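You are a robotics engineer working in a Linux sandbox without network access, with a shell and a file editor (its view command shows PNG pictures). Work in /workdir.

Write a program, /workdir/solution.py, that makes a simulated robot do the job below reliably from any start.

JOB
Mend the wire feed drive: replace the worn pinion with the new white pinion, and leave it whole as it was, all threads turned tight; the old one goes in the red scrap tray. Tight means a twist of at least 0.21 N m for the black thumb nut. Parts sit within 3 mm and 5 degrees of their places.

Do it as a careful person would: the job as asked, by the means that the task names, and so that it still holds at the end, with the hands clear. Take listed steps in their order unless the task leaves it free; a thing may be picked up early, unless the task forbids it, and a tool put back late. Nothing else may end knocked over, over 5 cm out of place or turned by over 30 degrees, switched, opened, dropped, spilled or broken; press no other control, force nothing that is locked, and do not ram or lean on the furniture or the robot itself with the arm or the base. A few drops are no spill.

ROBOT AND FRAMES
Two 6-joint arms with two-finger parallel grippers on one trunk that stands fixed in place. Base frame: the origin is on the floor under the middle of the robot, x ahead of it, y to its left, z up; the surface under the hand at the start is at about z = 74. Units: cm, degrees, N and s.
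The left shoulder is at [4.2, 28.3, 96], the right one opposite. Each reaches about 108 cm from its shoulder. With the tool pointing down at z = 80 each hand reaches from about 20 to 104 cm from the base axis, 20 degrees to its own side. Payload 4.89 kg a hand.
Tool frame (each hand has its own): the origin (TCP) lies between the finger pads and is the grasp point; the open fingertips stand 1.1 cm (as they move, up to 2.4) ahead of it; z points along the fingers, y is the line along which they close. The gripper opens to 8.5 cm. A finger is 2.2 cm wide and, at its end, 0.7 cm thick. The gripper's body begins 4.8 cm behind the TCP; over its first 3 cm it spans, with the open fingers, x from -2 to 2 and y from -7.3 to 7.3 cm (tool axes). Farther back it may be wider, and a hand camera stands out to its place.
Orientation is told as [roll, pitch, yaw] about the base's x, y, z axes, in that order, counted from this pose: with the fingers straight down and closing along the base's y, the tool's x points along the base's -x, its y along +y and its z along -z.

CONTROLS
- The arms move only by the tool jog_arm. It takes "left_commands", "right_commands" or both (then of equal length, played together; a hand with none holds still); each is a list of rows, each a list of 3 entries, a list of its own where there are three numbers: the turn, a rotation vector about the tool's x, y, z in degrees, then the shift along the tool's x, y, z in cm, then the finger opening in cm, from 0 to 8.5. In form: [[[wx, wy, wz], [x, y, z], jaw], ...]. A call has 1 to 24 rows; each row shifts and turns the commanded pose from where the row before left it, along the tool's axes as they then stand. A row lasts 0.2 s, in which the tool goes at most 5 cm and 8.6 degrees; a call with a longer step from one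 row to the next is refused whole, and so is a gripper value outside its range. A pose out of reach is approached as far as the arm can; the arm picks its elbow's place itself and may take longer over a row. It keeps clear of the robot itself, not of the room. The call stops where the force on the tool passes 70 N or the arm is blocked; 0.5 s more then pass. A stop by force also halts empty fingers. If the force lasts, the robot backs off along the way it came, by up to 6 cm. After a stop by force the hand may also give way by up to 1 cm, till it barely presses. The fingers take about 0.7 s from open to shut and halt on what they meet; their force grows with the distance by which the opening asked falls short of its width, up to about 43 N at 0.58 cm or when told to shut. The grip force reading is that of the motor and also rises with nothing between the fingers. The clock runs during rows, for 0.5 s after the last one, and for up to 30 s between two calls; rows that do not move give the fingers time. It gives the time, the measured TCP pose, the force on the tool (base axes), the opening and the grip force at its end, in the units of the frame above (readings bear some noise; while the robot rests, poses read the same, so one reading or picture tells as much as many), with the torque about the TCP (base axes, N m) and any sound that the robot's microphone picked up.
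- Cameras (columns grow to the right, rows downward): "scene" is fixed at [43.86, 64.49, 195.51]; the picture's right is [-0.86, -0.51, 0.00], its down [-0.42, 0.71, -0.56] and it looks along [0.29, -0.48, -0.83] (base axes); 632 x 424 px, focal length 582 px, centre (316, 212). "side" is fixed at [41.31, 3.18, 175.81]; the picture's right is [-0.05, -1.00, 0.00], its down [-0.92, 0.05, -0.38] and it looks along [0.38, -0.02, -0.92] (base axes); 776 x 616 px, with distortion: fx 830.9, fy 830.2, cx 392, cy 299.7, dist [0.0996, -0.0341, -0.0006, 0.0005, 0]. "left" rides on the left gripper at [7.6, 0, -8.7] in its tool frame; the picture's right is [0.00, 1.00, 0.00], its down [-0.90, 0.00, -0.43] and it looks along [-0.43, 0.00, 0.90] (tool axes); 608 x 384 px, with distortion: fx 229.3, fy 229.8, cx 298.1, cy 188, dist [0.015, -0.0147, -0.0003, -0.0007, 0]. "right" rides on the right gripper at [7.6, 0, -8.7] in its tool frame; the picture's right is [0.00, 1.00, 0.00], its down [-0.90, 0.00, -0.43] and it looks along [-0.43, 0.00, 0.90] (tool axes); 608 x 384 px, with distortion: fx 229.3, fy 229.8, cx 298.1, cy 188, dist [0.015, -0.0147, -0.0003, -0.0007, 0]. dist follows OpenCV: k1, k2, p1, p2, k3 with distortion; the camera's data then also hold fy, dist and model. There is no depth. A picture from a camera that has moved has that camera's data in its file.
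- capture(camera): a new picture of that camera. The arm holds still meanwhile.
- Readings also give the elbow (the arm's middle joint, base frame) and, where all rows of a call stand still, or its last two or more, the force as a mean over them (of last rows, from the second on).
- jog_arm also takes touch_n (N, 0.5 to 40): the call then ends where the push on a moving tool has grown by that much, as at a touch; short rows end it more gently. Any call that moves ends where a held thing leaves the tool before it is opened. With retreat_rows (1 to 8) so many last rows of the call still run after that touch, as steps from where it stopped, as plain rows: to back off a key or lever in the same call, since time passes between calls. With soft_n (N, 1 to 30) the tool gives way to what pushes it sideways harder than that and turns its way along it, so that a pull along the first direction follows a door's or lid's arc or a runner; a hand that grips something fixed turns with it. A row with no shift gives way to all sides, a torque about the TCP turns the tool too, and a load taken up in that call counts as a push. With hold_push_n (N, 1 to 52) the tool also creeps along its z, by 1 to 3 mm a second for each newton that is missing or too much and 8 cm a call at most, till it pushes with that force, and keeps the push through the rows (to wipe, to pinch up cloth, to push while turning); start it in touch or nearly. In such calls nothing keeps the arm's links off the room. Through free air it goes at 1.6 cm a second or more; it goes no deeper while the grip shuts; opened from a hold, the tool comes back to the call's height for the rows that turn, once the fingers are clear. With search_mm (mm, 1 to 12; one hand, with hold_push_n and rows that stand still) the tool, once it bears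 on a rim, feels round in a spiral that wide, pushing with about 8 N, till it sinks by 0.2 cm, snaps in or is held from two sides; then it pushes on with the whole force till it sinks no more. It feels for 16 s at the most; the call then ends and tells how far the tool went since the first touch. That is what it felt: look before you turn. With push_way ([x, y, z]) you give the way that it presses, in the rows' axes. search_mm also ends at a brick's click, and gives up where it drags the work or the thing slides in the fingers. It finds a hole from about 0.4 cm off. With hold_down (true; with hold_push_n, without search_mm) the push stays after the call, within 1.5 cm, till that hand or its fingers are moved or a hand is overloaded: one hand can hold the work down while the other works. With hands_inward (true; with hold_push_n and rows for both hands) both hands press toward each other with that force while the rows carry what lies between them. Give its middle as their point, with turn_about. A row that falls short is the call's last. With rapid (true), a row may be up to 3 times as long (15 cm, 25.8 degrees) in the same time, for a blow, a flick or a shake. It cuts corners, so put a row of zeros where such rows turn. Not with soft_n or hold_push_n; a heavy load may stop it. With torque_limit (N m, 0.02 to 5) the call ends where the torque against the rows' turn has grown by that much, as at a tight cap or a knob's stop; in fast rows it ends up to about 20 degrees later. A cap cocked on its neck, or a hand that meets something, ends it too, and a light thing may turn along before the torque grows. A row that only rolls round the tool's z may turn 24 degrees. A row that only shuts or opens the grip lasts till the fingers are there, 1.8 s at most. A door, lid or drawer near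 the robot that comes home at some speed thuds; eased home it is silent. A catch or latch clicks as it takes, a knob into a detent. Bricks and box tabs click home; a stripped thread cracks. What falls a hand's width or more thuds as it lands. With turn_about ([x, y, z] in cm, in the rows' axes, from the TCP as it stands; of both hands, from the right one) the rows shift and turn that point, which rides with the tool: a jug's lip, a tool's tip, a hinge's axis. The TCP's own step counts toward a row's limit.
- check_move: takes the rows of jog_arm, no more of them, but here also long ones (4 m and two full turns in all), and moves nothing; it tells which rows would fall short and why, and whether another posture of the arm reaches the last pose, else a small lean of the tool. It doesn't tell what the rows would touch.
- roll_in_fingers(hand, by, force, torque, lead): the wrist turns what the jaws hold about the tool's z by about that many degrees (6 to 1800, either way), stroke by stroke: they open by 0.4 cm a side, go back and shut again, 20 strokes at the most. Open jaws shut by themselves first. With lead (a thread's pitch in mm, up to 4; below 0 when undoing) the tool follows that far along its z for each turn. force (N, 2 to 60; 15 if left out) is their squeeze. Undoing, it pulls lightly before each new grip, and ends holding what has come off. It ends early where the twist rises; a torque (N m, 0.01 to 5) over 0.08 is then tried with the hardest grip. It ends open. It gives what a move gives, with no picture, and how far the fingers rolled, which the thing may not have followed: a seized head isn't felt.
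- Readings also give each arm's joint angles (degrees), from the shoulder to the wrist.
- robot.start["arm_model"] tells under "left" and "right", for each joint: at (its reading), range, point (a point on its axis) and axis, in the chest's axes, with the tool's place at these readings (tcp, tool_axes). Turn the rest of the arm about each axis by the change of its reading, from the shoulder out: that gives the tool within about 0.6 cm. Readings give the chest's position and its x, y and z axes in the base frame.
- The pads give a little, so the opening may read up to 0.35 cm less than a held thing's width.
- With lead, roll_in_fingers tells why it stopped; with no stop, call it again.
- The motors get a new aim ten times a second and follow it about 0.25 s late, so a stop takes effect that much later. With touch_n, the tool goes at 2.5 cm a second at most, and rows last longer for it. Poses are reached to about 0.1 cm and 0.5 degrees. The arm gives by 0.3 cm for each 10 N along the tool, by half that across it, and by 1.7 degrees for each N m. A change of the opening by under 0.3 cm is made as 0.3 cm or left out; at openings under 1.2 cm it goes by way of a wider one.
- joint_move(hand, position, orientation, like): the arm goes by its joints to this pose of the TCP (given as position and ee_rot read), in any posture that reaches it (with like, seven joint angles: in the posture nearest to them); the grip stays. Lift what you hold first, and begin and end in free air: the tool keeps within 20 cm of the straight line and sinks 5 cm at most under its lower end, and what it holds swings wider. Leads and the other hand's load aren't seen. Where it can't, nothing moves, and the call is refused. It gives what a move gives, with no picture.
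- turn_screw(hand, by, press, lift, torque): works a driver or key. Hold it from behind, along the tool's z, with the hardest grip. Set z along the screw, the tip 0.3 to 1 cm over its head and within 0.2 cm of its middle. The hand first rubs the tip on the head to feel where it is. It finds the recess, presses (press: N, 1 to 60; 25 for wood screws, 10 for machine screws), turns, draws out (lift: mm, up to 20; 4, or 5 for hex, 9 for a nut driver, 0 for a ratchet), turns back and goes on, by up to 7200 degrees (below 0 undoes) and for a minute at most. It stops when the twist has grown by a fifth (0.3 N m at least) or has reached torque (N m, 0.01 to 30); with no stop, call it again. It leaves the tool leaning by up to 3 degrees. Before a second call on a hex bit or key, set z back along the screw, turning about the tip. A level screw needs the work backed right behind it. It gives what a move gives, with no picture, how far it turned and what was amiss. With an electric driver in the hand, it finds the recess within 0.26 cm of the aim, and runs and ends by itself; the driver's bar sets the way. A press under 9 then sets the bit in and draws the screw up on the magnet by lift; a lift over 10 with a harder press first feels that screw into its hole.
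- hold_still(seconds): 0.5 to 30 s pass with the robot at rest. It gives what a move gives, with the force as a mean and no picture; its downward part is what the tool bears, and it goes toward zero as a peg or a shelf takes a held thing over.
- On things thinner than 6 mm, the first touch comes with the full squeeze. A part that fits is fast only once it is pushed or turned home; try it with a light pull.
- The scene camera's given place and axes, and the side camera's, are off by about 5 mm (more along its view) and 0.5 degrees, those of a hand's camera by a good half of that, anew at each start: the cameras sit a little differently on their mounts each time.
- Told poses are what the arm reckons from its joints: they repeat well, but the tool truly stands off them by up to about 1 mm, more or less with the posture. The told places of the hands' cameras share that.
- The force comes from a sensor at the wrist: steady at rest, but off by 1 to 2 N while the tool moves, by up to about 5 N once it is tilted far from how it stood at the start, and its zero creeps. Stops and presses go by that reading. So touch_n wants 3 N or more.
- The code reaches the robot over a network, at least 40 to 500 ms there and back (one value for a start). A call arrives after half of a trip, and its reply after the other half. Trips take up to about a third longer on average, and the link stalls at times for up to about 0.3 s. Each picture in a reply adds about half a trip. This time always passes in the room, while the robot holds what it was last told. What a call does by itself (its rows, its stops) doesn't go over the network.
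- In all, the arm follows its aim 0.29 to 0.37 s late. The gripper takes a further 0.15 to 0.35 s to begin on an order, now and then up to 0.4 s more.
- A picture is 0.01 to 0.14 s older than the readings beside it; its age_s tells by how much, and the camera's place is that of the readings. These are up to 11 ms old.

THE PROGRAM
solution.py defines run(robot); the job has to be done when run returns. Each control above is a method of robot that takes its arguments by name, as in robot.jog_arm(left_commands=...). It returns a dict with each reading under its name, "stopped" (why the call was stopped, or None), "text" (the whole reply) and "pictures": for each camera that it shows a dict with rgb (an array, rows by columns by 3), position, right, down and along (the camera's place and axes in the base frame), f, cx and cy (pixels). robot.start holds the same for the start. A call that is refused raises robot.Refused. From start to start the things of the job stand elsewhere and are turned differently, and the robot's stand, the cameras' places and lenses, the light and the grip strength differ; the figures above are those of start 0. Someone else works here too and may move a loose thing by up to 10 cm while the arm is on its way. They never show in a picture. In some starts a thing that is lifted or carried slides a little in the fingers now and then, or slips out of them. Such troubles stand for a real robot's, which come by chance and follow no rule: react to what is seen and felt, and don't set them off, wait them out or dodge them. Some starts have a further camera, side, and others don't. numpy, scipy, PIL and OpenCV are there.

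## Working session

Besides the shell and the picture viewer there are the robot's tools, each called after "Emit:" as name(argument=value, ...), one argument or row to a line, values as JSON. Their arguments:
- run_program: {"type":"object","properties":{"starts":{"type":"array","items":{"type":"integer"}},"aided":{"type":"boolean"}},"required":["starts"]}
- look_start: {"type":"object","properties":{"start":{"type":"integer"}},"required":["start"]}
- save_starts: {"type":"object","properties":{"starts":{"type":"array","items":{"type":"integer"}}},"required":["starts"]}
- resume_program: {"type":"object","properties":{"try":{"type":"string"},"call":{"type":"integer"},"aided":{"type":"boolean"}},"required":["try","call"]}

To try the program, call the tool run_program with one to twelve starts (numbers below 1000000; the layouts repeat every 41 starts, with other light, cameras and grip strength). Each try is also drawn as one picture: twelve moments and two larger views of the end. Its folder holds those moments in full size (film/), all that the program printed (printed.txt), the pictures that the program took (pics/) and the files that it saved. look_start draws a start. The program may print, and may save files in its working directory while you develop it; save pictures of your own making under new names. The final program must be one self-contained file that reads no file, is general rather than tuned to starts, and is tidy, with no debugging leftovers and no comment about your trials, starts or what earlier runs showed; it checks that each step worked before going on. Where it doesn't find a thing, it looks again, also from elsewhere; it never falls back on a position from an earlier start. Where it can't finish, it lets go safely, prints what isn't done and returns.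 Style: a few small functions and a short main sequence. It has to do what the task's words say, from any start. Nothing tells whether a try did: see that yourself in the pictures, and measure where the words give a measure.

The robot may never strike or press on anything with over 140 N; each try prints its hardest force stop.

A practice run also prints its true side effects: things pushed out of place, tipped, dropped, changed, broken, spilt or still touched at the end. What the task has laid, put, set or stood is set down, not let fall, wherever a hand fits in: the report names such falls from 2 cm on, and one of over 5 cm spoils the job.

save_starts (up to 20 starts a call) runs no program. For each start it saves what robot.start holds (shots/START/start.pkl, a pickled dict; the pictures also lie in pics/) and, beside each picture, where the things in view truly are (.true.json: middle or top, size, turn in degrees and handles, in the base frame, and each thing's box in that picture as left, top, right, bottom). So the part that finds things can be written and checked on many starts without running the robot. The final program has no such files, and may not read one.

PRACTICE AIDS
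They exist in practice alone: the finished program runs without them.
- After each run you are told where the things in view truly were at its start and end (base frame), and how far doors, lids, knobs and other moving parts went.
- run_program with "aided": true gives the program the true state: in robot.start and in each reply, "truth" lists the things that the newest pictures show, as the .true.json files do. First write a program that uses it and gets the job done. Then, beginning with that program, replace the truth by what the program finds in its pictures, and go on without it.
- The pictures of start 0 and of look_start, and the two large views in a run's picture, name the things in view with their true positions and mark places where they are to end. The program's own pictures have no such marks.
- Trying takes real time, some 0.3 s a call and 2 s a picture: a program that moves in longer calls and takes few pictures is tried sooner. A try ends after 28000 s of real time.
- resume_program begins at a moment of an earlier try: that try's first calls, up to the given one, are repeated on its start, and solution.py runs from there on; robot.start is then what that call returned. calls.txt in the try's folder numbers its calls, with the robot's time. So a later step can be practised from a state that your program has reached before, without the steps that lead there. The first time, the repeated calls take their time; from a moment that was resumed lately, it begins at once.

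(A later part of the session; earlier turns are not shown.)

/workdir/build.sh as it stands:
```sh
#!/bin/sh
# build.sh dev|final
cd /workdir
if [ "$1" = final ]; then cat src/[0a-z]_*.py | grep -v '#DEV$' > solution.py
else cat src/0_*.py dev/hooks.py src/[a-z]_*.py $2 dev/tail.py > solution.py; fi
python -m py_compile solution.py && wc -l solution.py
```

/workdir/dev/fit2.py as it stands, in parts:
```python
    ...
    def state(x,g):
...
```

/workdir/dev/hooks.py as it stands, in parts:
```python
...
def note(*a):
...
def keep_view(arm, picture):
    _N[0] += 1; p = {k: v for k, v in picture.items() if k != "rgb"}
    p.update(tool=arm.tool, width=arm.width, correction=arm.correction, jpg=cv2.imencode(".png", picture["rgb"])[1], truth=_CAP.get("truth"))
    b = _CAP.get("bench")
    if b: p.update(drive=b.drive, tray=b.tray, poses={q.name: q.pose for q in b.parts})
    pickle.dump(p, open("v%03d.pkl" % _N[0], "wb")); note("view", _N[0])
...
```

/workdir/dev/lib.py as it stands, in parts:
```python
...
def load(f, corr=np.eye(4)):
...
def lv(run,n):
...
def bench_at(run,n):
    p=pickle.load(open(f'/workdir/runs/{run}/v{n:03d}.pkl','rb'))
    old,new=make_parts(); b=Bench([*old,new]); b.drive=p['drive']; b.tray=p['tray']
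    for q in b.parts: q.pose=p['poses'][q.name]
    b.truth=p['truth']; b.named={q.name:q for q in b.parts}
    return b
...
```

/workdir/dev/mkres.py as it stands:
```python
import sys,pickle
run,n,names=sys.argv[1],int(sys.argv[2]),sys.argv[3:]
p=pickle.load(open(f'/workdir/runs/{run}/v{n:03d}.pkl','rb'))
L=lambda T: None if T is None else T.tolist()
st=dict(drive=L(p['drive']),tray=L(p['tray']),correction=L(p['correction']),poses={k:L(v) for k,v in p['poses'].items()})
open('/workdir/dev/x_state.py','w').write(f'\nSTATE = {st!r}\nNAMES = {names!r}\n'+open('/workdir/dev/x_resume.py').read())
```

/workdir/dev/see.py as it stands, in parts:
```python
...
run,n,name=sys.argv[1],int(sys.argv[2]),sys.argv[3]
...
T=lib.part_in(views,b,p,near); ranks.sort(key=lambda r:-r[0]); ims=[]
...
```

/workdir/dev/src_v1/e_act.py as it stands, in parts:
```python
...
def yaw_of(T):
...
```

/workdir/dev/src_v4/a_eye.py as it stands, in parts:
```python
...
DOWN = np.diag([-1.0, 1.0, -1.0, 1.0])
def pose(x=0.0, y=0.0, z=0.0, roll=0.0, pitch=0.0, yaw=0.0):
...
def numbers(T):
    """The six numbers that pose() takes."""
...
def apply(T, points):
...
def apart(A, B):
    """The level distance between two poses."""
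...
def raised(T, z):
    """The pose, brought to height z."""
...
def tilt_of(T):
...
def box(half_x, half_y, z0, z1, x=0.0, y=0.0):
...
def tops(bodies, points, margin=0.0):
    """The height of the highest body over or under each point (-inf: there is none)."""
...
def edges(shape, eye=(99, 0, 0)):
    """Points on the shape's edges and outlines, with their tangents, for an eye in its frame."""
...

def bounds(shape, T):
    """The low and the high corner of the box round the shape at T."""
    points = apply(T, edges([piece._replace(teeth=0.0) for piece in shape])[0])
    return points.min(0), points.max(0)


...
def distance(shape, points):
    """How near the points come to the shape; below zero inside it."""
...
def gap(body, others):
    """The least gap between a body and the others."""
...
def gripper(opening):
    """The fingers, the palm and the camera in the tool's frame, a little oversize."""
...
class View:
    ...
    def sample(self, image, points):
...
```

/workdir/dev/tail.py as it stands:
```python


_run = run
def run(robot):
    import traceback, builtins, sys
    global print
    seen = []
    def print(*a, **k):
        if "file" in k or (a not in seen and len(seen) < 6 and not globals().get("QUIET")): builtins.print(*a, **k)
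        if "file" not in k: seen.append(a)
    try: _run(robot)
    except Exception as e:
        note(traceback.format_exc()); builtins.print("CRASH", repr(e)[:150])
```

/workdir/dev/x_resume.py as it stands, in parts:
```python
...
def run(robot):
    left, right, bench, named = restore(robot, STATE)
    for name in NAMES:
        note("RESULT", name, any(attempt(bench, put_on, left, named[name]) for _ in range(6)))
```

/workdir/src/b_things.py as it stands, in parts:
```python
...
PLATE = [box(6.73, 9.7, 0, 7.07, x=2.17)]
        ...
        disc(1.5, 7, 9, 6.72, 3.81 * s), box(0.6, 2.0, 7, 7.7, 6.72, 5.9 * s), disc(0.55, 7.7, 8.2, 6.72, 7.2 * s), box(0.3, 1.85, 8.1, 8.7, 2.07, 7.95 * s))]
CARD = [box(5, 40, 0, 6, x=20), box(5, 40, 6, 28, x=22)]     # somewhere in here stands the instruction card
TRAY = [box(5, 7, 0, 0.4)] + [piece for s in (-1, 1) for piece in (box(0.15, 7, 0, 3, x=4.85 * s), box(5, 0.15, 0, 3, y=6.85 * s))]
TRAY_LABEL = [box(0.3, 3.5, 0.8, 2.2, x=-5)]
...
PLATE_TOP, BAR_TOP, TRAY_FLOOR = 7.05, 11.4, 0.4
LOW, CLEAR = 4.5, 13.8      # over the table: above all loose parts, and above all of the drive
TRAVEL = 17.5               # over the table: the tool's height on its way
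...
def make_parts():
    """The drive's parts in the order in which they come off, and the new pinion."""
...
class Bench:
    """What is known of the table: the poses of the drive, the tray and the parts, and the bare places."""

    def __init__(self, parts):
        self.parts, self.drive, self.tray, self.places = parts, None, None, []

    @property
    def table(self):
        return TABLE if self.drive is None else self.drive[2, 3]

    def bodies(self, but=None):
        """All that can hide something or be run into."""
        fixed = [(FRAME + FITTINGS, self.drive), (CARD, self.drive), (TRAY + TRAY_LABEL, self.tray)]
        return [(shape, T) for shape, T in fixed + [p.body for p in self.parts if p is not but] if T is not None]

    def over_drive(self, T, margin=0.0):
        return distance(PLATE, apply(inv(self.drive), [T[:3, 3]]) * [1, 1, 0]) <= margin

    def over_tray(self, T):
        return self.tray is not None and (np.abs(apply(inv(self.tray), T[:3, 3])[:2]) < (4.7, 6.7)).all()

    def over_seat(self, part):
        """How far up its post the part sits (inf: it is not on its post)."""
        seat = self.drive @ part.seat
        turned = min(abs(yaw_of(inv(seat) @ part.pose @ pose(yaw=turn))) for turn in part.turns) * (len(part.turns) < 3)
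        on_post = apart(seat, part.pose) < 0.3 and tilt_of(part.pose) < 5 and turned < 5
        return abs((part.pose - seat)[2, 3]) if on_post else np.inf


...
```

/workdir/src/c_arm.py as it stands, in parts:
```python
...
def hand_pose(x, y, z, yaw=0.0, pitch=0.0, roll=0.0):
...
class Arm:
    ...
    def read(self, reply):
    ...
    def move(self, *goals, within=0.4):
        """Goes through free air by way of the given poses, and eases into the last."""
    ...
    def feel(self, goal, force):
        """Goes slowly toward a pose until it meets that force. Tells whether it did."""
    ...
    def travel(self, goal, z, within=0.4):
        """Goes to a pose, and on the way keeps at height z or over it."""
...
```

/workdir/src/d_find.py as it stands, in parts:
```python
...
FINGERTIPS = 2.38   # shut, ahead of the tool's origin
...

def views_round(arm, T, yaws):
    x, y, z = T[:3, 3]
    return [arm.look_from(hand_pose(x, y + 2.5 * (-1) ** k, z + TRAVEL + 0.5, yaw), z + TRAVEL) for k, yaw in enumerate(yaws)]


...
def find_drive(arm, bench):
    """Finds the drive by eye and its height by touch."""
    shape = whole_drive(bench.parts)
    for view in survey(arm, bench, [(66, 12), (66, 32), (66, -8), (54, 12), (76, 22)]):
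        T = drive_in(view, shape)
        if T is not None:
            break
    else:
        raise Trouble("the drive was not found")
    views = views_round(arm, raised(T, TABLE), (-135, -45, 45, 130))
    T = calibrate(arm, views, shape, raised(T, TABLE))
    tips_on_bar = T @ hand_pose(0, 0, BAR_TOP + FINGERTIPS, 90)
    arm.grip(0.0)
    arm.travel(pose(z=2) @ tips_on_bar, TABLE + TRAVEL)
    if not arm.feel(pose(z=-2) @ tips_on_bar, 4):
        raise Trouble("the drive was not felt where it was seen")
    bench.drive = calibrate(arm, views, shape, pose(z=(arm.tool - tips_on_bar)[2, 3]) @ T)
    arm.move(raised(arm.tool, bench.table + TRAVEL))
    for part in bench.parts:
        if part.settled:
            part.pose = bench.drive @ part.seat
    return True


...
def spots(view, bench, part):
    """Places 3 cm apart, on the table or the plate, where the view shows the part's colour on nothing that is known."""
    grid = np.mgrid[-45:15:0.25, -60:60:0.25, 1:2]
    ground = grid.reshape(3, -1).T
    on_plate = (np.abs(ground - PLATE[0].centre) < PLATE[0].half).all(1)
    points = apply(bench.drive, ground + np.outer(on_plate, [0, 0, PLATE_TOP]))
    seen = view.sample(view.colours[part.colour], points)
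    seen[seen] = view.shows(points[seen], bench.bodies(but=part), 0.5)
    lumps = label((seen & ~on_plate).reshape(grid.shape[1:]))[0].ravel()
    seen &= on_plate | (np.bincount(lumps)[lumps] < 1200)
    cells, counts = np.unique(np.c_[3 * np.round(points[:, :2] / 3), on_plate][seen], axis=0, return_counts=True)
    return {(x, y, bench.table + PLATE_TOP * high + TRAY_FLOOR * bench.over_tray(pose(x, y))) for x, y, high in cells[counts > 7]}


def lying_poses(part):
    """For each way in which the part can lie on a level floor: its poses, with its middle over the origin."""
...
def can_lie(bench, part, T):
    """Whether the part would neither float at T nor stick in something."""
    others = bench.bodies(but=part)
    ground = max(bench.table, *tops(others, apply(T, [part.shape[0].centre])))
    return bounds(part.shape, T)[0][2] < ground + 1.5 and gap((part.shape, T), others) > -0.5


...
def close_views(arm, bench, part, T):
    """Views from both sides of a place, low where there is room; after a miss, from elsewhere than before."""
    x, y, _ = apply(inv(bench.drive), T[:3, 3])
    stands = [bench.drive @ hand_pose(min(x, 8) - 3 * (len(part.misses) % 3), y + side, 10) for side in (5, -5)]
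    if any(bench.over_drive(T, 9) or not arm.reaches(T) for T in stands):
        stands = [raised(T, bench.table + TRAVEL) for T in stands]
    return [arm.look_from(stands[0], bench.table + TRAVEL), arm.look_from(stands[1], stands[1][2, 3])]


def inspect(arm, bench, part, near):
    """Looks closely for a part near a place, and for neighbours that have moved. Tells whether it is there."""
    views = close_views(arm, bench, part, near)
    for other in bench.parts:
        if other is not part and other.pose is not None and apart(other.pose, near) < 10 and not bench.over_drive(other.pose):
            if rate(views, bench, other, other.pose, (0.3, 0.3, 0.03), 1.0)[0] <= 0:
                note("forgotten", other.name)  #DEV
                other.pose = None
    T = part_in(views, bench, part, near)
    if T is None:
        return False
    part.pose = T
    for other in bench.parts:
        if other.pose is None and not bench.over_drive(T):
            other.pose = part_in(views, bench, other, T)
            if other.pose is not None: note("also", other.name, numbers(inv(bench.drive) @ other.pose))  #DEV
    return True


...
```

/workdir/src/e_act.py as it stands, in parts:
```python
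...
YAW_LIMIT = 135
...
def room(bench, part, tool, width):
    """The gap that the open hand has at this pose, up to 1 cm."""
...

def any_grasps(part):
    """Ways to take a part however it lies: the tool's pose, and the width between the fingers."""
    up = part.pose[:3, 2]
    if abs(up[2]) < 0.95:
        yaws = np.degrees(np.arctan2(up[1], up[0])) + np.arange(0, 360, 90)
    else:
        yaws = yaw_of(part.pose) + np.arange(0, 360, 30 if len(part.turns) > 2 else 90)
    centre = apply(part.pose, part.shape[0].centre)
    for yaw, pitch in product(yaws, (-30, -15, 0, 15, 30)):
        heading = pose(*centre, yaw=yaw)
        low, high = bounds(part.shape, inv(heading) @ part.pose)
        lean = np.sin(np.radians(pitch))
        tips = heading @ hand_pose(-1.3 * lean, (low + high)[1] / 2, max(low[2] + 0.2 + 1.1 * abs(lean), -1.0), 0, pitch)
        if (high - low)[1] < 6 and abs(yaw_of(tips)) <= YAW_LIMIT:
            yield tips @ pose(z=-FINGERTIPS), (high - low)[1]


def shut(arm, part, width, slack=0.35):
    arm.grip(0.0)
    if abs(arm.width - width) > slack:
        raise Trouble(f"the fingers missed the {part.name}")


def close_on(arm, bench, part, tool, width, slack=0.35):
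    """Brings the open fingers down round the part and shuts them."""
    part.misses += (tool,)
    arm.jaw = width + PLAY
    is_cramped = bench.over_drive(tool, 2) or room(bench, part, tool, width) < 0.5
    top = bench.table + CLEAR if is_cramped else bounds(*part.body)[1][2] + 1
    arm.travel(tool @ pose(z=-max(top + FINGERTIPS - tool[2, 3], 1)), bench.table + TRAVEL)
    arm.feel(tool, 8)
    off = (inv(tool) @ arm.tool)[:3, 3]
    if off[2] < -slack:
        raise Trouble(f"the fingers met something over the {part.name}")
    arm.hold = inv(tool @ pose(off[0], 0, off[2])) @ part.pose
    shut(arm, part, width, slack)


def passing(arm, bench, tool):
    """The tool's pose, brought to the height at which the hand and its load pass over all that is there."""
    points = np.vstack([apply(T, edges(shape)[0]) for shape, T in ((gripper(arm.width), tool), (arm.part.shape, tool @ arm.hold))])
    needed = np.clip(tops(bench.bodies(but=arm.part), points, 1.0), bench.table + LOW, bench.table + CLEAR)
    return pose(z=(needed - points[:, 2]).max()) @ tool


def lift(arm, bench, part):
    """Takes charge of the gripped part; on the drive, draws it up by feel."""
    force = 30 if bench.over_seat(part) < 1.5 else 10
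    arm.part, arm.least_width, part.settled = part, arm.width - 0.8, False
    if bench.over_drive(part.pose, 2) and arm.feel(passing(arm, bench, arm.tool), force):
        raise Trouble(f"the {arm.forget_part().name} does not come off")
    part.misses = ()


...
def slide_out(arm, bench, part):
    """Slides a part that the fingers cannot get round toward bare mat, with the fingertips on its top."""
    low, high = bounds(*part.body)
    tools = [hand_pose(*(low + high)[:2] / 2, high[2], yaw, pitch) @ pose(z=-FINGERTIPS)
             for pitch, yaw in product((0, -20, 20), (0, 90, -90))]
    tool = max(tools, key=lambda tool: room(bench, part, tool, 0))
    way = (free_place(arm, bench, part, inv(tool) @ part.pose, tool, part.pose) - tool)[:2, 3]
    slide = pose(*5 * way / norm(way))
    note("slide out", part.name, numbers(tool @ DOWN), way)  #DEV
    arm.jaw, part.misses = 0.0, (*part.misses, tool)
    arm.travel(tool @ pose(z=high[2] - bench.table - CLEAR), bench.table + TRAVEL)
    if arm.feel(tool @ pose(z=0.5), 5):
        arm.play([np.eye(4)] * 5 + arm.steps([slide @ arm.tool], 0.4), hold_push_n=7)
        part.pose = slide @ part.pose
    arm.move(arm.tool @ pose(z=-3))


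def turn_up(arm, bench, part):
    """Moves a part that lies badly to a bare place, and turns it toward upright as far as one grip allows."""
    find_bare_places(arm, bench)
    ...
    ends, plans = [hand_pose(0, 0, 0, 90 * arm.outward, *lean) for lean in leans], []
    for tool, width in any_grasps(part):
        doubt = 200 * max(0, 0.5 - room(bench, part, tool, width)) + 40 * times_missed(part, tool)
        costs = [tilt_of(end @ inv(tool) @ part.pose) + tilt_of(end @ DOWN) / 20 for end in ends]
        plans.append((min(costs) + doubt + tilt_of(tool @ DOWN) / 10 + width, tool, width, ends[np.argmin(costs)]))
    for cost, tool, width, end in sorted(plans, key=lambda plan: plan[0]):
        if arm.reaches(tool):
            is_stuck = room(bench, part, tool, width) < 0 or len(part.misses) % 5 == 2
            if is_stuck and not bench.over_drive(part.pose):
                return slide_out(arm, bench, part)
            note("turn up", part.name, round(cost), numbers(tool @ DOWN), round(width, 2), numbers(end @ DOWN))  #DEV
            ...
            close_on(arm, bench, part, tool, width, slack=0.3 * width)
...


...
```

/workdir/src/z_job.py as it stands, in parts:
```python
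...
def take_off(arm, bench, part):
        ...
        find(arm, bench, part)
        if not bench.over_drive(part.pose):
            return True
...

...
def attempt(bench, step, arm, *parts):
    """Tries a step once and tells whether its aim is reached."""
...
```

```bash
cd /workdir; python - <<'E'
def sub(p,a,b):
    s=open(p).read(); assert s.count(a)==1,(p,a,s.count(a)); open(p,'w').write(s.replace(a,b))
sub('src/b_things.py','''CARD = [box(5, 40, 0, 6, x=20), box(5, 40, 6, 28, x=22)]     # somewhere in here stands the instruction card
''','''CARD = [box(10, 24, 0, 6, x=9.5), box(9, 24, 6, 28, x=11.5)]     # room for the instruction card, from its foot on
''')
sub('src/b_things.py','''    """What is known of the table: the poses of the drive, the tray and the parts, and the bare places."""

    def __init__(self, parts):
        self.parts, self.drive, self.tray, self.places = parts, None, None, []
''','''    """What is known of the table: the poses of the things on it, and the bare places."""

    def __init__(self, parts):
        self.parts, self.places = parts, []
        self.drive = self.card = self.tray = None
''')
sub('src/b_things.py','(CARD, self.drive)','(CARD, self.card)')
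sub('src/b_things.py','''    def over_drive(self, T, margin=0.0):
        return distance(PLATE, apply(inv(self.drive), [T[:3, 3]]) * [1, 1, 0]) <= margin
''','''    def on_table(self, part):
        return part.pose is not None and part.pose[2, 3] < self.table + PLATE_TOP - 2

    def near_drive(self, T, margin):
        return distance(PLATE, apply(inv(self.drive), [T[:3, 3]]) * [1, 1, 0]) <= margin
''')
sub('src/d_find.py','''def views_round(''','''def card_in(views, drive):
    """The pose of the instruction card's foot: a line behind the drive at which the mat gives way to paper."""
    poses = np.array([drive @ pose(x, y, yaw=yaw) for x, y, yaw in product(range(14, 31), range(-20, 21, 2), range(-24, 25, 3))])

    def seen(colour, x, ys):
        points = (poses @ np.array([[x, y, 0, 1] for y in ys]).T)[:, :3].transpose(0, 2, 1).reshape(-1, 3)
        return sum(view.sample(view.colours[colour], points).reshape(len(poses), -1).sum(1) for view in views)

    along, beside = range(-20, 21, 2), (-26, -24, -22, 22, 24, 26)
    return poses[np.argmax(seen("mat", -1, along) - seen("mat", 1, along) + seen("mat", 1, beside))]


def views_round(''')
sub('src/d_find.py','''    arm.move(raised(arm.tool, bench.table + TRAVEL))
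''','''    bench.card = card_in(views, bench.drive)
    arm.move(raised(arm.tool, bench.table + TRAVEL))
''')
sub('src/d_find.py','''    ground = max(bench.table, *tops(others, apply(T, [part.shape[0].centre])))
    return bounds(part.shape, T)[0][2] < ground + 1.5 and''','''    ground = max(bench.table, *tops(others, apply(T, [part.shape[0].centre]), 0.5))
    return bounds(part.shape, T)[0][2] < ground + 1.3 and''')
sub('src/d_find.py','''    x, y, _ = apply(inv(bench.drive), T[:3, 3])
    stands = [bench.drive @ hand_pose(min(x, 8) - 3 * (len(part.misses) % 3), y + side, 10) for side in (5, -5)]
    if any(bench.over_drive(T, 9) or''','''    back = max(apply(inv(bench.card), T[:3, 3])[0] + 7, 0) + 3 * (len(part.misses) % 3)
    stands = [hand_pose(T[0, 3] - back, T[1, 3] + side, bench.table + 10) for side in (5, -5)]
    if any(bench.near_drive(T, 9) or''')
sub('src/d_find.py','''other is not part and other.pose is not None and apart(other.pose, near) < 10 and not bench.over_drive(other.pose):''','''other is not part and bench.on_table(other) and apart(other.pose, near) < 10:''')
sub('src/d_find.py','''if other.pose is None and not bench.over_drive(T):''','''if other.pose is None and bench.on_table(part):''')
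sub('src/d_find.py','np.mgrid[-45:15:0.25, -60:60:0.25, 1:2]','np.mgrid[-45:25:0.25, -60:60:0.25, 1:2]')
sub('src/e_act.py','bench.over_drive(tool, 2)','bench.near_drive(tool, 2)')
sub('src/e_act.py','bench.over_drive(part.pose, 2)','bench.near_drive(part.pose, 2)')
sub('src/e_act.py','if is_stuck and not bench.over_drive(part.pose):','if is_stuck and bench.on_table(part):')
sub('src/z_job.py','if not bench.over_drive(part.pose):','if bench.on_table(part):')
sub('src/e_act.py','''    tools = [hand_pose(*(low + high)[:2] / 2, high[2], yaw, pitch) @ pose(z=-FINGERTIPS)
             for pitch, yaw in product((0, -20, 20), (0, 90, -90))]
''','''    tools = [hand_pose(*(low + high)[:2] / 2, high[2] + FINGERTIPS, yaw) @ pose(x=shift)
             for shift, yaw in product((0, -0.5, 0.5), (0, 90))]
''')
sub('src/e_act.py','''    arm.travel(tool @ pose(z=high[2] - bench.table - CLEAR), bench.table + TRAVEL)
''','''    arm.travel(raised(tool, bench.table + TRAVEL), bench.table + TRAVEL)
''')
sub('src/e_act.py','''    for yaw, pitch in product(yaws, (-30, -15, 0, 15, 30)):
        heading = pose(*centre, yaw=yaw)
        low, high = bounds(part.shape, inv(heading) @ part.pose)
        lean = np.sin(np.radians(pitch))
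        tips = heading @ hand_pose(-1.3 * lean, (low + high)[1] / 2, max(low[2] + 0.2 + 1.1 * abs(lean), -1.0), 0, pitch)
        if (high - low)[1] < 6 and abs(yaw_of(tips)) <= YAW_LIMIT:
            yield tips @ pose(z=-FINGERTIPS), (high - low)[1]
''','''    for yaw, (pitch, reach) in product(yaws, [(0, 0.9), (-30, 3), (-15, 3), (0, 3), (15, 3), (30, 3)]):
        heading, lean = pose(*centre, yaw=yaw), np.sin(np.radians(pitch))
        _, ys, zs = apply(inv(heading) @ part.pose, edges([piece._replace(teeth=0.0) for piece in part.shape])[0]).T
        z = max(zs.min() + 0.2 + 1.1 * abs(lean), zs.max() - reach, -1.0)
        low, high = ys[zs > z].min(), ys[zs > z].max()
        tips = heading @ hand_pose(-1.3 * lean, (low + high) / 2, z, 0, pitch)
        if high - low < 6 and abs(yaw_of(tips)) <= YAW_LIMIT:
            yield tips @ pose(z=-FINGERTIPS), high - low
''')
sub('src/e_act.py','''        plans.append((min(costs) + doubt + tilt_of(tool @ DOWN) / 10 + width, tool, width, ends[np.argmin(costs)]))
''','''        flaws = tilt_of(tool @ DOWN) / 10 + width + 10 * (tool - part.pose)[2, 3]
        plans.append((min(costs) + doubt + flaws, tool, width, ends[np.argmin(costs)]))
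''')
sub('dev/hooks.py','p.update(drive=b.drive, tray=b.tray,','p.update(drive=b.drive, card=b.card, tray=b.tray,')
sub('dev/lib.py',"b.tray=p['tray']\n","b.tray=p['tray']; b.card=p['card'] if p.get('card') is not None else b.drive@pose(18)\n")
E
grep -n over_drive src/*.py; cd dev; cat > t24.py <<'E'
from lib import *
import time
seen={}
for r in sorted(os.listdir('/workdir/runs')):
    if not '015'<=r[:3]<='024' or not os.path.exists(f'/workdir/runs/{r}/v030.pkl'): continue
    k=int(r.split('start')[1])%41
    if k in seen: continue
    for n in range(7,30):
        p=pickle.load(open(f'/workdir/runs/{r}/v{n:03d}.pkl','rb')); l=[t for t in p.get('truth') or [] if t['name']=='leaflet']
        if l and p.get('drive') is not None: break
    else: continue
    seen[k]=1; views=[lv(r,n) for n in (2,3,4,5)]; t0=time.time(); C=card_in(views,p['drive']); dt=time.time()-t0
    true=pose(*l[0]['centre'][:2],74,yaw=l[0]['yaw']+90)@pose(-9.65)
    print(r,numbers(inv(true)@C)[[0,1,5]].round(1),'%.1f'%dt)
E
python t24.py
```

```text
015_start17 [ 0.8 -1.4 -0.1] 0.1
015_start28 [0.3 0.3 1.1] 0.1
015_start9 [ 0.1  1.5 -0.1] 0.1
016_start105 [-0.8  0.3  0.2] 0.1
016_start111 [ 0.1 -2.1  1.1] 0.1
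016_start93 [-0.   1.1  0.9] 0.1
016_start97 [ 0.2 -1.9  2.9] 0.1
017_start106 [ 0.8 -1.5 -0.8] 0.1
017_start107 [ 0.4 -1.6  3. ] 0.1
017_start114 [ 0.2  0.7 -0.2] 0.1
017_start118 [ 0.4  1.6 -2. ] 0.1
017_start95 [ 0.5 -0.7 -0. ] 0.1
019_start201 [ 0.3 -1.9  1.1] 0.1
019_start205 [-0.5 -0.9 -0.1] 0.1
019_start207 [ 0.4 -1.6 -1. ] 0.1
019_start208 [ 0.8 -1.4 -0. ] 0.1
023_start211 [ 0.3  1.  -1.2] 0.1
023_start213 [ 0.5 -0.6  0.9] 0.1
024_start217 [ 0.4 -0.4  1. ] 0.1
024_start219 [-0.8 -0.1  0.2] 0.1
024_start221 [ 0.5 -1.2  1.8] 0.1
024_start223 [ 0.5 -1.3  1.9] 0.1
024_start224 [ 0.9 -1.3  0.9] 0.1
```

```bash
cd /workdir; python - <<'E'
def sub(p,a,b):
    s=open(p).read(); assert s.count(a)==1,(p,a,s.count(a)); open(p,'w').write(s.replace(a,b))
sub('src/b_things.py','box(10, 24, 0, 6, x=9.5), box(9, 24, 6, 28, x=11.5)','box(10, 24, 0, 6, x=8.5), box(9, 24, 6, 28, x=10.5)')
s=open('src/d_find.py').read(); i=s.index('def card_in'); j=s.index('def views_round')
s=s[:i]+'''def card_in(views, drive):
    """The pose of the instruction card's foot: the stretch behind the drive along which the mat is cut off."""
    poses = drive @ np.array([pose(x, y, yaw=yaw) for x, y, yaw in product(range(14, 31), range(-20, 21, 2), range(-24, 25, 3))])

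    def bare(x, ys):
        return sum(view.sample(view.colours["mat"], poses[:, :3] @ [x, y, 0, 1]) * 1 for view, y in product(views, ys))

    along, beside = range(-20, 21, 2), (-26, -24, -22, 22, 24, 26)
    return poses[np.argmax(bare(-1, along) - bare(1, along) + bare(1, beside))]


'''+s[j:]
open('src/d_find.py','w').write(s)
sub('dev/x_resume.py','''    for part in bench.parts:
''','''    bench.card = np.array(state["card"])
    for part in bench.parts:
''')
sub('dev/x_resume.py','''        note("RESULT", name, any(attempt(bench, put_on, left, named[name]) for _ in range(6)))''','''        step, name = name.split(":"); named[name].settled = False
        note("RESULT", name, any(attempt(bench, globals()[step], left, named[name]) for _ in range(7)))''')
open('dev/mkres.py','w').write('''from lib import *
run,n,names=sys.argv[1],int(sys.argv[2]),sys.argv[3:]
p=pickle.load(open(f'/workdir/runs/{run}/v{n:03d}.pkl','rb'))
L=lambda T: None if T is None else T.tolist()
card=p['card'] if p.get('card') is not None else card_in([lv(run,k) for k in (2,3,4,5)],p['drive'])
st=dict(drive=L(p['drive']),card=L(card),tray=L(p['tray']),correction=L(p['correction']),poses={k:L(v) for k,v in p['poses'].items()})
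open('/workdir/dev/x_state.py','w').write(f'\\nSTATE = {st!r}\\nNAMES = {names!r}\\n'+open('/workdir/dev/x_resume.py').read())
caps=[l.split()[0] for l in open(f'/workdir/runs/{run}/calls.txt') if 'capture' in l]; print('call',caps[n-1])
''')
E
cd dev; python t24.py | head -3; python mkres.py 024_start218 88 'put_on:white pinion'; python mkres.py 024_start220 44 'put_on:white pinion'; cd ..; ./build.sh dev dev/x_state.py; cd dev; python see.py 024_start224 31 cap 1 2>/dev/null;  python see.py 024_start218 138 'white pinion' 1 2>/dev/null
```

```text
015_start17 [ 0.8 -1.4 -0.1] 0.1
015_start28 [0.3 0.3 1.1] 0.1
015_start9 [ 0.1  1.5 -0.1] 0.2
call 363
call 267
1251 solution.py
s59/52 f0.87 u24 c1.00-0.14 t0 [-4.74  4.6   7.05  0.    0.    0.11]
s-43/58 f0.12 u-11 c0.87-0.86 t0 [-0.02 -0.    7.04  0.    0.   14.29]
```

Emit:
resume_program(
  try="024_start220",
  call=267,
  aided=true,
)

```text
start 220: the program ran to its end; ended at 794 s after 92 calls; force stops 0; side effects: none; picture: runs/025_start220/film.png
truly, at the start (base frame, cm): white pinion middle [78.5, -4.5, 74.9], turned -49.0 degrees; brass wire guide middle [74.9, 10.0, 83.1], turned -90.0 degrees; red bearing bar middle [72.0, 10.0, 84.9], turned -90.0 degrees; steel feed roller middle [72.0, 13.2, 83.1], turned -90.0 degrees; steel feed roller middle [72.0, 6.8, 83.1], turned -90.0 degrees; black thumb nut middle [72.0, 13.2, 86.2], turned -90.0 degrees; black thumb nut middle [72.0, 6.8, 86.2], turned -90.0 degrees; worn pinion middle [72.0, 10.0, 82.0], turned -90.0 degrees; scrap top [75.0, -22.0, 74.4], turned -90.0 degrees; red scrap tray middle [75.0, -22.0, 75.5], turned -90.0 degrees
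truly, at the end (base frame, cm): white pinion middle [72.0, 10.0, 82.0], turned -138.0 degrees; brass wire guide middle [49.2, 22.0, 75.1], turned -90.0 degrees; red bearing bar middle [58.0, 24.1, 74.5], turned -90.0 degrees; steel feed roller middle [48.2, 6.0, 75.2], turned -90.0 degrees; steel feed roller middle [58.1, 8.0, 75.2], turned -30.0 degrees; blue pinion cap middle [54.1, 0.0, 74.6], turned -90.0 degrees; black thumb nut middle [44.1, 13.9, 74.8], turned 137.0 degrees; black thumb nut middle [52.1, 14.0, 74.8], turned 41.0 degrees; worn pinion middle [58.0, -8.0, 74.9], turned -90.0 degrees; scrap top [75.0, -22.0, 74.4], turned -90.0 degrees; leaflet middle [100.2, 16.3, 87.3], turned -87.0 degrees; red scrap tray middle [75.0, -22.0, 75.5], turned -90.0 degrees
the white pinion slipped from the fingers
the fingers missed the white pinion
the fingers missed the white pinion
```

```bash
cd /workdir; python dev/ev.py 025_start220; cd dev; python mkres.py 024_start218 88 'put_on:white pinion' 'put_on:cap'; cd ..; ./build.sh dev dev/x_state.py
```

```text
0 == put_on ['white pinion']
591 v2 found white pinion (3.7,-2.3,8.7) tilt 114 s40 f0.71 n15 c0.95 | true (3.2,-3.1,8.3) 114
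604 turn up white pinion 158 [75.6 7.5 85.48 0. 0. 55.34] 2.63 [ 0. 0. 0. -0. 60. 90.]
615 v3 TROUBLE the white pinion slipped from the fingers [ 3.52 -2.55 13.04 0. 0.1 55.43]
622 v5 found white pinion (3.6,-2.3,8.8) tilt 117 s34 f0.75 n14 c0.98 | true (3.1,-3.2,8.2) 118
635 turn up white pinion 175 [ 75.49 7.41 85.55 0. 0. -116.66] 2.63 [ 0. 0. 0. -0. -30. 90.]
646 v6 TROUBLE the fingers missed the white pinion [ 3.44 -2.77 12.3 0.1 0.2 -116.67]
655 v8 found white pinion (3.7,-2.4,8.7) tilt 114 s28 f0.75 n6 c0.98 | true (3.2,-3.2,8.2) 114
667 turn up white pinion 199 [75.59 7.34 85.48 0. 0. 66.51] 2.63 [ 0. 0. 0. -0. 60. 90.]
678 v9 TROUBLE the fingers missed the white pinion [ 3.45 -2.79 12.3 -0.4 0.4 66.53]
686 v11 found white pinion (3.7,-2.4,8.7) tilt 114 s43 f0.71 n14 c0.90 | true (3.3,-3.3,8.2) 114
699 turn up white pinion 201 [ 75.49 6.93 85.48 0. 0. -24.18] 1.09 [ 0. 0. 0. -30. 0. 90.]
732 v14 found white pinion (-22.1,-16.0,1.6) tilt 114 s74 f0.73 n28 c0.98 | true (-21.4,-16.0,1.2) 114
737 turn up white pinion 73 [50.88 -5.98 76.85 0. 30. -0.76] 2.84 [ 0. 0. 0. -0. -30. 90.]
764 v17 found white pinion (-25.9,-16.2,0.0) tilt 0 s99 f0.74 n42 c0.96 | true (-26.0,-16.2,0.9) 0
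793 v19 found white pinion (0.0,-0.0,7.1) tilt 0 s43 f0.68 n2 c0.96 | true (-0.1,-0.1,8.0) 0
793 RESULT white pinion True
call 363
1251 solution.py
```

Emit:
resume_program(
  try="024_start218",
  call=363,
  aided=true,
)

```text
start 218: the program ran to its end; ended at 1103 s after 135 calls; force stops 0; side effects: none; picture: runs/026_start218/film.png
truly, at the start (base frame, cm): white pinion middle [88.6, 14.4, 74.9], turned 110.0 degrees; brass wire guide middle [79.8, 0.0, 83.1], turned -90.0 degrees; red bearing bar middle [77.0, 0.0, 84.9], turned -90.0 degrees; steel feed roller middle [77.0, 3.2, 83.1], turned -90.0 degrees; steel feed roller middle [77.0, -3.2, 83.1], turned -90.0 degrees; black thumb nut middle [77.0, 3.2, 86.2], turned -90.0 degrees; black thumb nut middle [77.0, -3.2, 86.2], turned -90.0 degrees; worn pinion middle [77.0, 0.0, 82.0], turned -90.0 degrees; scrap top [80.0, -32.0, 74.4], turned -90.0 degrees
truly, at the end (base frame, cm): white pinion middle [77.0, 0.0, 82.0], turned 150.0 degrees; brass wire guide middle [52.4, -4.0, 75.1], turned -90.0 degrees; red bearing bar middle [62.8, 2.2, 74.5], turned -94.0 degrees; steel feed roller middle [55.0, 12.0, 75.2], turned -91.0 degrees; steel feed roller middle [69.8, 4.9, 75.2], turned 43.0 degrees; blue pinion cap middle [76.5, 11.1, 74.6], turned -92.0 degrees; black thumb nut middle [48.9, 3.9, 74.8], turned 44.0 degrees; black thumb nut middle [57.0, 3.9, 74.8], turned 44.0 degrees; worn pinion middle [59.0, -10.0, 74.9], turned -90.0 degrees; scrap top [80.0, -32.0, 74.4], turned -90.0 degrees; leaflet middle [107.2, 0.2, 87.3], turned -93.0 degrees
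```

```bash
cd /workdir; python dev/ev.py 026_start218
```

```text
0 == put_on ['white pinion']
832 v2 found white pinion (13.6,22.8,0.0) tilt 0 s85 f0.63 n42 c0.96 | true (13.6,22.8,0.9) 0
863 v4 found white pinion (-0.0,0.0,7.2) tilt 0 s35 f0.59 n6 c0.97 | true (-0.0,0.1,8.0) 0
863 RESULT white pinion True
863 == put_on ['cap']
877 v6 found cap (-0.6,11.1,-0.0) tilt 0 s18 f0.55 n6 c0.88 | true (-0.5,11.2,0.6) 0
880 slide out cap [76.93 11. 77.61 0. 0. 0. ] [-13.39 2.98]
910 v11 found cap (-0.6,11.1,-0.0) tilt 0 s29 f0.77 n11 c0.87 | true (-0.5,11.2,0.6) 0
914 slide out cap [76.95 11. 77.61 0. 0. 0. ] [-13.41 2.97]
944 v16 found cap (-0.6,11.1,-0.0) tilt 0 s31 f0.81 n13 c0.83 | true (-0.5,11.2,0.6) 0
948 slide out cap [76.99 11. 77.61 0. 0. 0. ] [-13.44 2.98]
977 v21 found cap (-0.6,11.1,0.0) tilt 0 s20 f0.60 n6 c0.87 | true (-0.5,11.2,0.6) 0
981 slide out cap [76.98 11.03 77.61 0. 0. 0. ] [-13.43 2.94]
1012 v26 found cap (-0.6,11.1,-0.0) tilt 0 s34 f0.80 n13 c0.90 | true (-0.5,11.2,0.6) 0
1015 slide out cap [76.97 11. 77.61 0. 0. 0. ] [-13.42 2.98]
1046 v31 found cap (-0.6,11.1,0.0) tilt 0 s31 f0.84 n12 c0.82 | true (-0.5,11.2,0.6) 0
1049 slide out cap [76.99 11. 77.61 0. 0. 0. ] [-13.45 2.97]
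1079 v36 found cap (-0.6,11.1,-0.0) tilt 0 s20 f0.59 n6 c0.89 | true (-0.5,11.2,0.6) 0
1083 slide out cap [76.97 11.01 77.61 0. 0. 0. ] [-13.43 2.97]
1102 RESULT cap False
```

```bash
cd /workdir; python - <<'E'
def sub(p,a,b):
    s=open(p).read(); assert s.count(a)==1,(p,a,s.count(a)); open(p,'w').write(s.replace(a,b))
s=open('src/e_act.py').read(); i=s.index('def any_grasps'); j=s.index('def shut')
s=s[:i]+'''def any_grasps(part):
    """Ways to take a part however it lies: the tool's pose, the width between the fingers, and how awkward it is."""
    up = part.pose[:3, 2]
    if abs(up[2]) < 0.95:
        yaws = np.degrees(np.arctan2(up[1], up[0])) + np.arange(0, 360, 90)
    else:
        yaws = yaw_of(part.pose) + np.arange(0, 360, 30 if len(part.turns) > 2 else 90)
    styles = [(0, 0, 0.9), *product(range(-30, 31, 15), (0, -0.7, 0.7), [3.0])]
    for yaw, (pitch, aside, deepest) in product(yaws, styles):
        heading, lean = pose(*apply(part.pose, part.shape[0].centre), yaw=yaw), np.sin(np.radians(pitch))
        _, ys, zs = rim(part.shape, inv(heading) @ part.pose).T
        z = max(zs.min() + 0.2 + 1.1 * abs(lean), zs.max() - deepest, -1.0)
        middle, width = (ys[zs > z].min() + ys[zs > z].max()) / 2, np.ptp(ys[zs > z])
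        tips = heading @ hand_pose(aside - 1.3 * lean, middle, z, 0, pitch)
        if width < 6 and abs(yaw_of(tips)) <= YAW_LIMIT:
            yield tips @ pose(z=-FINGERTIPS), width, width + 10 * (z + 2 * abs(aside))


'''+s[j:]
open('src/e_act.py','w').write(s)
sub('src/a_eye.py','''def bounds(shape, T):
    """The low and the high corner of the box round the shape at T."""
    points = apply(T, edges([piece._replace(teeth=0.0) for piece in shape])[0])
''','''def rim(shape, T):
    """Points on the edges of the shape at T, without its teeth."""
    return apply(T, edges([piece._replace(teeth=0.0) for piece in shape])[0])


def bounds(shape, T):
    """The low and the high corner of the box round the shape at T."""
    points = rim(shape, T)
''')
sub('src/e_act.py','''    for tool, width in any_grasps(part):
        doubt = 200''','''    for tool, width, awkward in any_grasps(part):
        doubt = awkward + 200''')
sub('src/e_act.py','''        flaws = tilt_of(tool @ DOWN) / 10 + width + 10 * (tool - part.pose)[2, 3]
        plans.append((min(costs) + doubt + flaws, tool''','''        plans.append((min(costs) + doubt, tool''')
sub('src/e_act.py','''            is_stuck = room(bench, part, tool, width) < 0 or len(part.misses) % 5 == 2
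            if is_stuck and bench.on_table(part):
''','''            is_stuck = len(part.misses) % 2 == 0 and (part.misses or room(bench, part, tool, width) < 0)
            if is_stuck and bench.on_table(part):
''')
sub('src/e_act.py','product((0, -0.5, 0.5), (0, 90))]','product((0, -0.5, 0.5), (0, 90, -90))]')
sub('src/e_act.py','    if arm.feel(tool @ pose(z=0.5), 5):\n','    if arm.feel(tool @ pose(z=0.5), 5) and (arm.tool - tool)[2, 3] < 2.5:\n')
sub('src/e_act.py','''    points = np.vstack([apply(T, edges(shape)[0]) for shape, T in ((gripper(arm.width), tool), (arm.part.shape, tool @ arm.hold))])
''','''    points = np.vstack([apply(tool, edges(gripper(arm.width))[0]), apply(tool @ arm.hold, edges(arm.part.shape)[0])])
''')
E
cd dev; cat > t25.py <<'E'
from lib import *
import lib,random,warnings,time
warnings.simplefilter('ignore')
from multiprocessing import Pool
def one(seed):
    random.seed(seed); old,new=make_parts(); b=Bench(old); b.drive=pose(z=74)
    k=random.choice([0,1,3,4,5,6,7,7]); p=old[k]
    for q in old[k+1:]: q.pose=b.drive@q.seat
    while 1:
        T=random.choice(random.choice(list(lying_poses(p)))); x,y=random.uniform(-8,8),random.uniform(-13,13)
        p.pose=pose(x,y,74)@T
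        if 0<gap(p.body,b.bodies(but=p))<0.8 and not b.near_drive(p.pose,0): break
    t0=time.time()
    a=max(room(b,p,t,w) for t,w,_ in any_grasps(p)); dt=time.time()-t0
    return p.name,x,y,tilt_of(p.pose),a,dt
with Pool(2) as P: R=P.map(one,range(60))
A=np.array([r[1:] for r in R]); np.set_printoptions(precision=2); print((A[:,3]>0).mean(),A[:,4].mean(),A[:,4].max())
for r in R:
    if r[4]<0: print(r[0],np.array(r[1:5]))
E
python t25.py; python mkres.py 024_start218 88 'put_on:white pinion' 'put_on:cap'; cd ..; ./build.sh dev dev/x_state.py
```

```text
0.7833333333333333 1.0405478755633035 2.2026119232177734
worn pinion [ -6.53   7.75 114.    -0.13]
right thumb nut [ 1.08 10.93 90.   -0.99]
wire guide [  3.92 -12.22   0.    -0.82]
left thumb nut [ 1.33 11.29 90.   -1.34]
cap [ -3.47 -11.32  90.    -0.53]
right thumb nut [-6.08 -0.51 90.   -1.34]
wire guide [-5.92 -8.01 90.   -0.73]
worn pinion [ -6.84  -3.63 114.    -0.89]
wire guide [  6.39 -11.27 132.    -0.08]
cap [-5.88  4.48 90.   -1.39]
left thumb nut [ -0.72 -11.82  90.    -0.55]
left thumb nut [-5.92  5.15 90.   -0.5 ]
left feed roller [-1.51 11.53 90.   -0.87]
call 363
1255 solution.py
```

Emit:
resume_program(
  try="024_start218",
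  call=363,
  aided=true,
)

```text
start 218: the program ran to its end; ended at 954 s after 54 calls; force stops 0; side effects: none; picture: runs/027_start218/film.png
truly, at the start (base frame, cm): white pinion middle [88.6, 14.4, 74.9], turned 110.0 degrees; brass wire guide middle [79.8, 0.0, 83.1], turned -90.0 degrees; red bearing bar middle [77.0, 0.0, 84.9], turned -90.0 degrees; steel feed roller middle [77.0, 3.2, 83.1], turned -90.0 degrees; steel feed roller middle [77.0, -3.2, 83.1], turned -90.0 degrees; black thumb nut middle [77.0, 3.2, 86.2], turned -90.0 degrees; black thumb nut middle [77.0, -3.2, 86.2], turned -90.0 degrees; worn pinion middle [77.0, 0.0, 82.0], turned -90.0 degrees; scrap top [80.0, -32.0, 74.4], turned -90.0 degrees
truly, at the end (base frame, cm): white pinion middle [77.0, 0.0, 82.0], turned 174.0 degrees; brass wire guide middle [52.4, -4.0, 75.1], turned -90.0 degrees; red bearing bar middle [62.8, 2.2, 74.5], turned -94.0 degrees; steel feed roller middle [55.0, 12.0, 75.2], turned -91.0 degrees; steel feed roller middle [69.8, 4.9, 75.2], turned 43.0 degrees; blue pinion cap middle [77.0, 0.0, 83.6], turned -91.0 degrees; black thumb nut middle [48.9, 3.9, 74.8], turned 44.0 degrees; black thumb nut middle [57.0, 3.9, 74.8], turned 44.0 degrees; worn pinion middle [59.0, -10.0, 74.9], turned -90.0 degrees; scrap top [80.0, -32.0, 74.4], turned -90.0 degrees; leaflet middle [107.2, 0.2, 87.3], turned -93.0 degrees; red scrap tray middle [80.0, -32.0, 75.5], turned -90.0 degrees
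```

```bash
cd /workdir; python dev/ev.py 027_start218
```

```text
0 == put_on ['white pinion']
832 v2 found white pinion (13.7,22.8,0.0) tilt 0 s84 f0.63 n43 c0.96 | true (13.6,22.8,0.9) 0
863 v4 found white pinion (-0.0,-0.0,7.3) tilt 0 s20 f0.54 n3 c0.95 | true (-0.0,0.1,8.0) 0
863 RESULT white pinion True
863 == put_on ['cap']
878 v6 found cap (-0.5,11.1,-0.0) tilt 0 s23 f0.63 n8 c0.89 | true (-0.5,11.2,0.6) 0
882 turn up cap 15 [76.49 11.99 76.78 -0. 15. 90. ] 1.81 [ 0. 0. 0. 0. 15. 90.]
922 v9 found cap (-14.1,13.9,-0.0) tilt 0 s50 f0.66 n23 c0.96 | true (-14.0,14.0,0.6) 0
943 cap ['', '', 'snap'] -0.2134773673217154
953 v11 found cap (0.0,0.0,9.0) tilt 0 s40 f0.75 n-1 c0.95 | true (-0.0,0.1,9.6) 0
953 RESULT cap True
```

```bash
cd /workdir && ls src dev | head -100 && wc -l src/*.py && cat build.sh && ls runs
```

```text
dev:
base.py
bench1.py
bench2.out
bench2.py
calib.pkl
cases.pkl
cases.py
draw.py
e1.py
e2.py
e3.py
e4.py
e5.py
e6.py
e7.py
e8.py
ev.py
eye.py
final_022.py
fit1.py
fit2.py
hooks.py
last.pkl
last_before.pkl
lg.sh
lib.py
mkres.py
mont.py
neg.pkl
neg.py
pairs.pkl
pr_of.py
see.py
show.py
show2.py
src_v1
src_v2
src_v3
src_v4
t1.py
t10.py
t11.py
t12.py
t13.py
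t14.py
t15.py
t16.py
t17.py
t18.py
t19.pkl
t19.py
t2.py
t20.py
t21.py
t22.py
t23.py
t24.py
t25.py
t3.py
t4.py
t5.py
t6.py
t7.py
t8.py
t9.py
tail.py
tr.py
tune.py
wide.pkl
x_flip.py
x_resume.py
x_slip.py
x_state.py
x_upright.py

src:
0_head.py
a_eye.py
b_things.py
c_arm.py
d_find.py
e_act.py
z_job.py
   16 src/0_head.py
  320 src/a_eye.py
  106 src/b_things.py
  117 src/c_arm.py
  252 src/d_find.py
  275 src/e_act.py
   99 src/z_job.py
 1185 total
#!/bin/sh
# build.sh dev|final
cd /workdir
if [ "$1" = final ]; then cat src/[0a-z]_*.py | grep -v '#DEV$' > solution.py
else cat src/0_*.py dev/hooks.py src/[a-z]_*.py $2 dev/tail.py > solution.py; fi
python -m py_compile solution.py && wc -l solution.py
003_start0
004_start0
005_start0
006_start0
007_start0
008_start0
009_start0
010_start1
010_start14
010_start2
010_start29
010_start3
010_start33
010_start7
010_start9
011_start0
012_start42
012_start43
012_start44
012_start45
013_start42
013_start43
013_start44
013_start45
014_start17
014_start28
014_start3
014_start9
015_start17
015_start28
015_start3
015_start9
016_start105
016_start111
016_start93
016_start97
017_start106
017_start107
017_start110
017_start114
017_start118
017_start93
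017_start95
017_start97
018_start17
018_start42
018_start43
018_start44
019_start200
019_start201
019_start202
019_start203
019_start205
019_start206
019_start207
019_start208
020_start207
021_start207
022_start209
022_start210
022_start211
022_start212
022_start213
022_start214
022_start215
022_start216
023_start209
023_start211
023_start213
023_start214
024_start217
024_start218
024_start219
024_start220
024_start221
024_start222
024_start223
024_start224
025_start220
026_start218
027_start218
```

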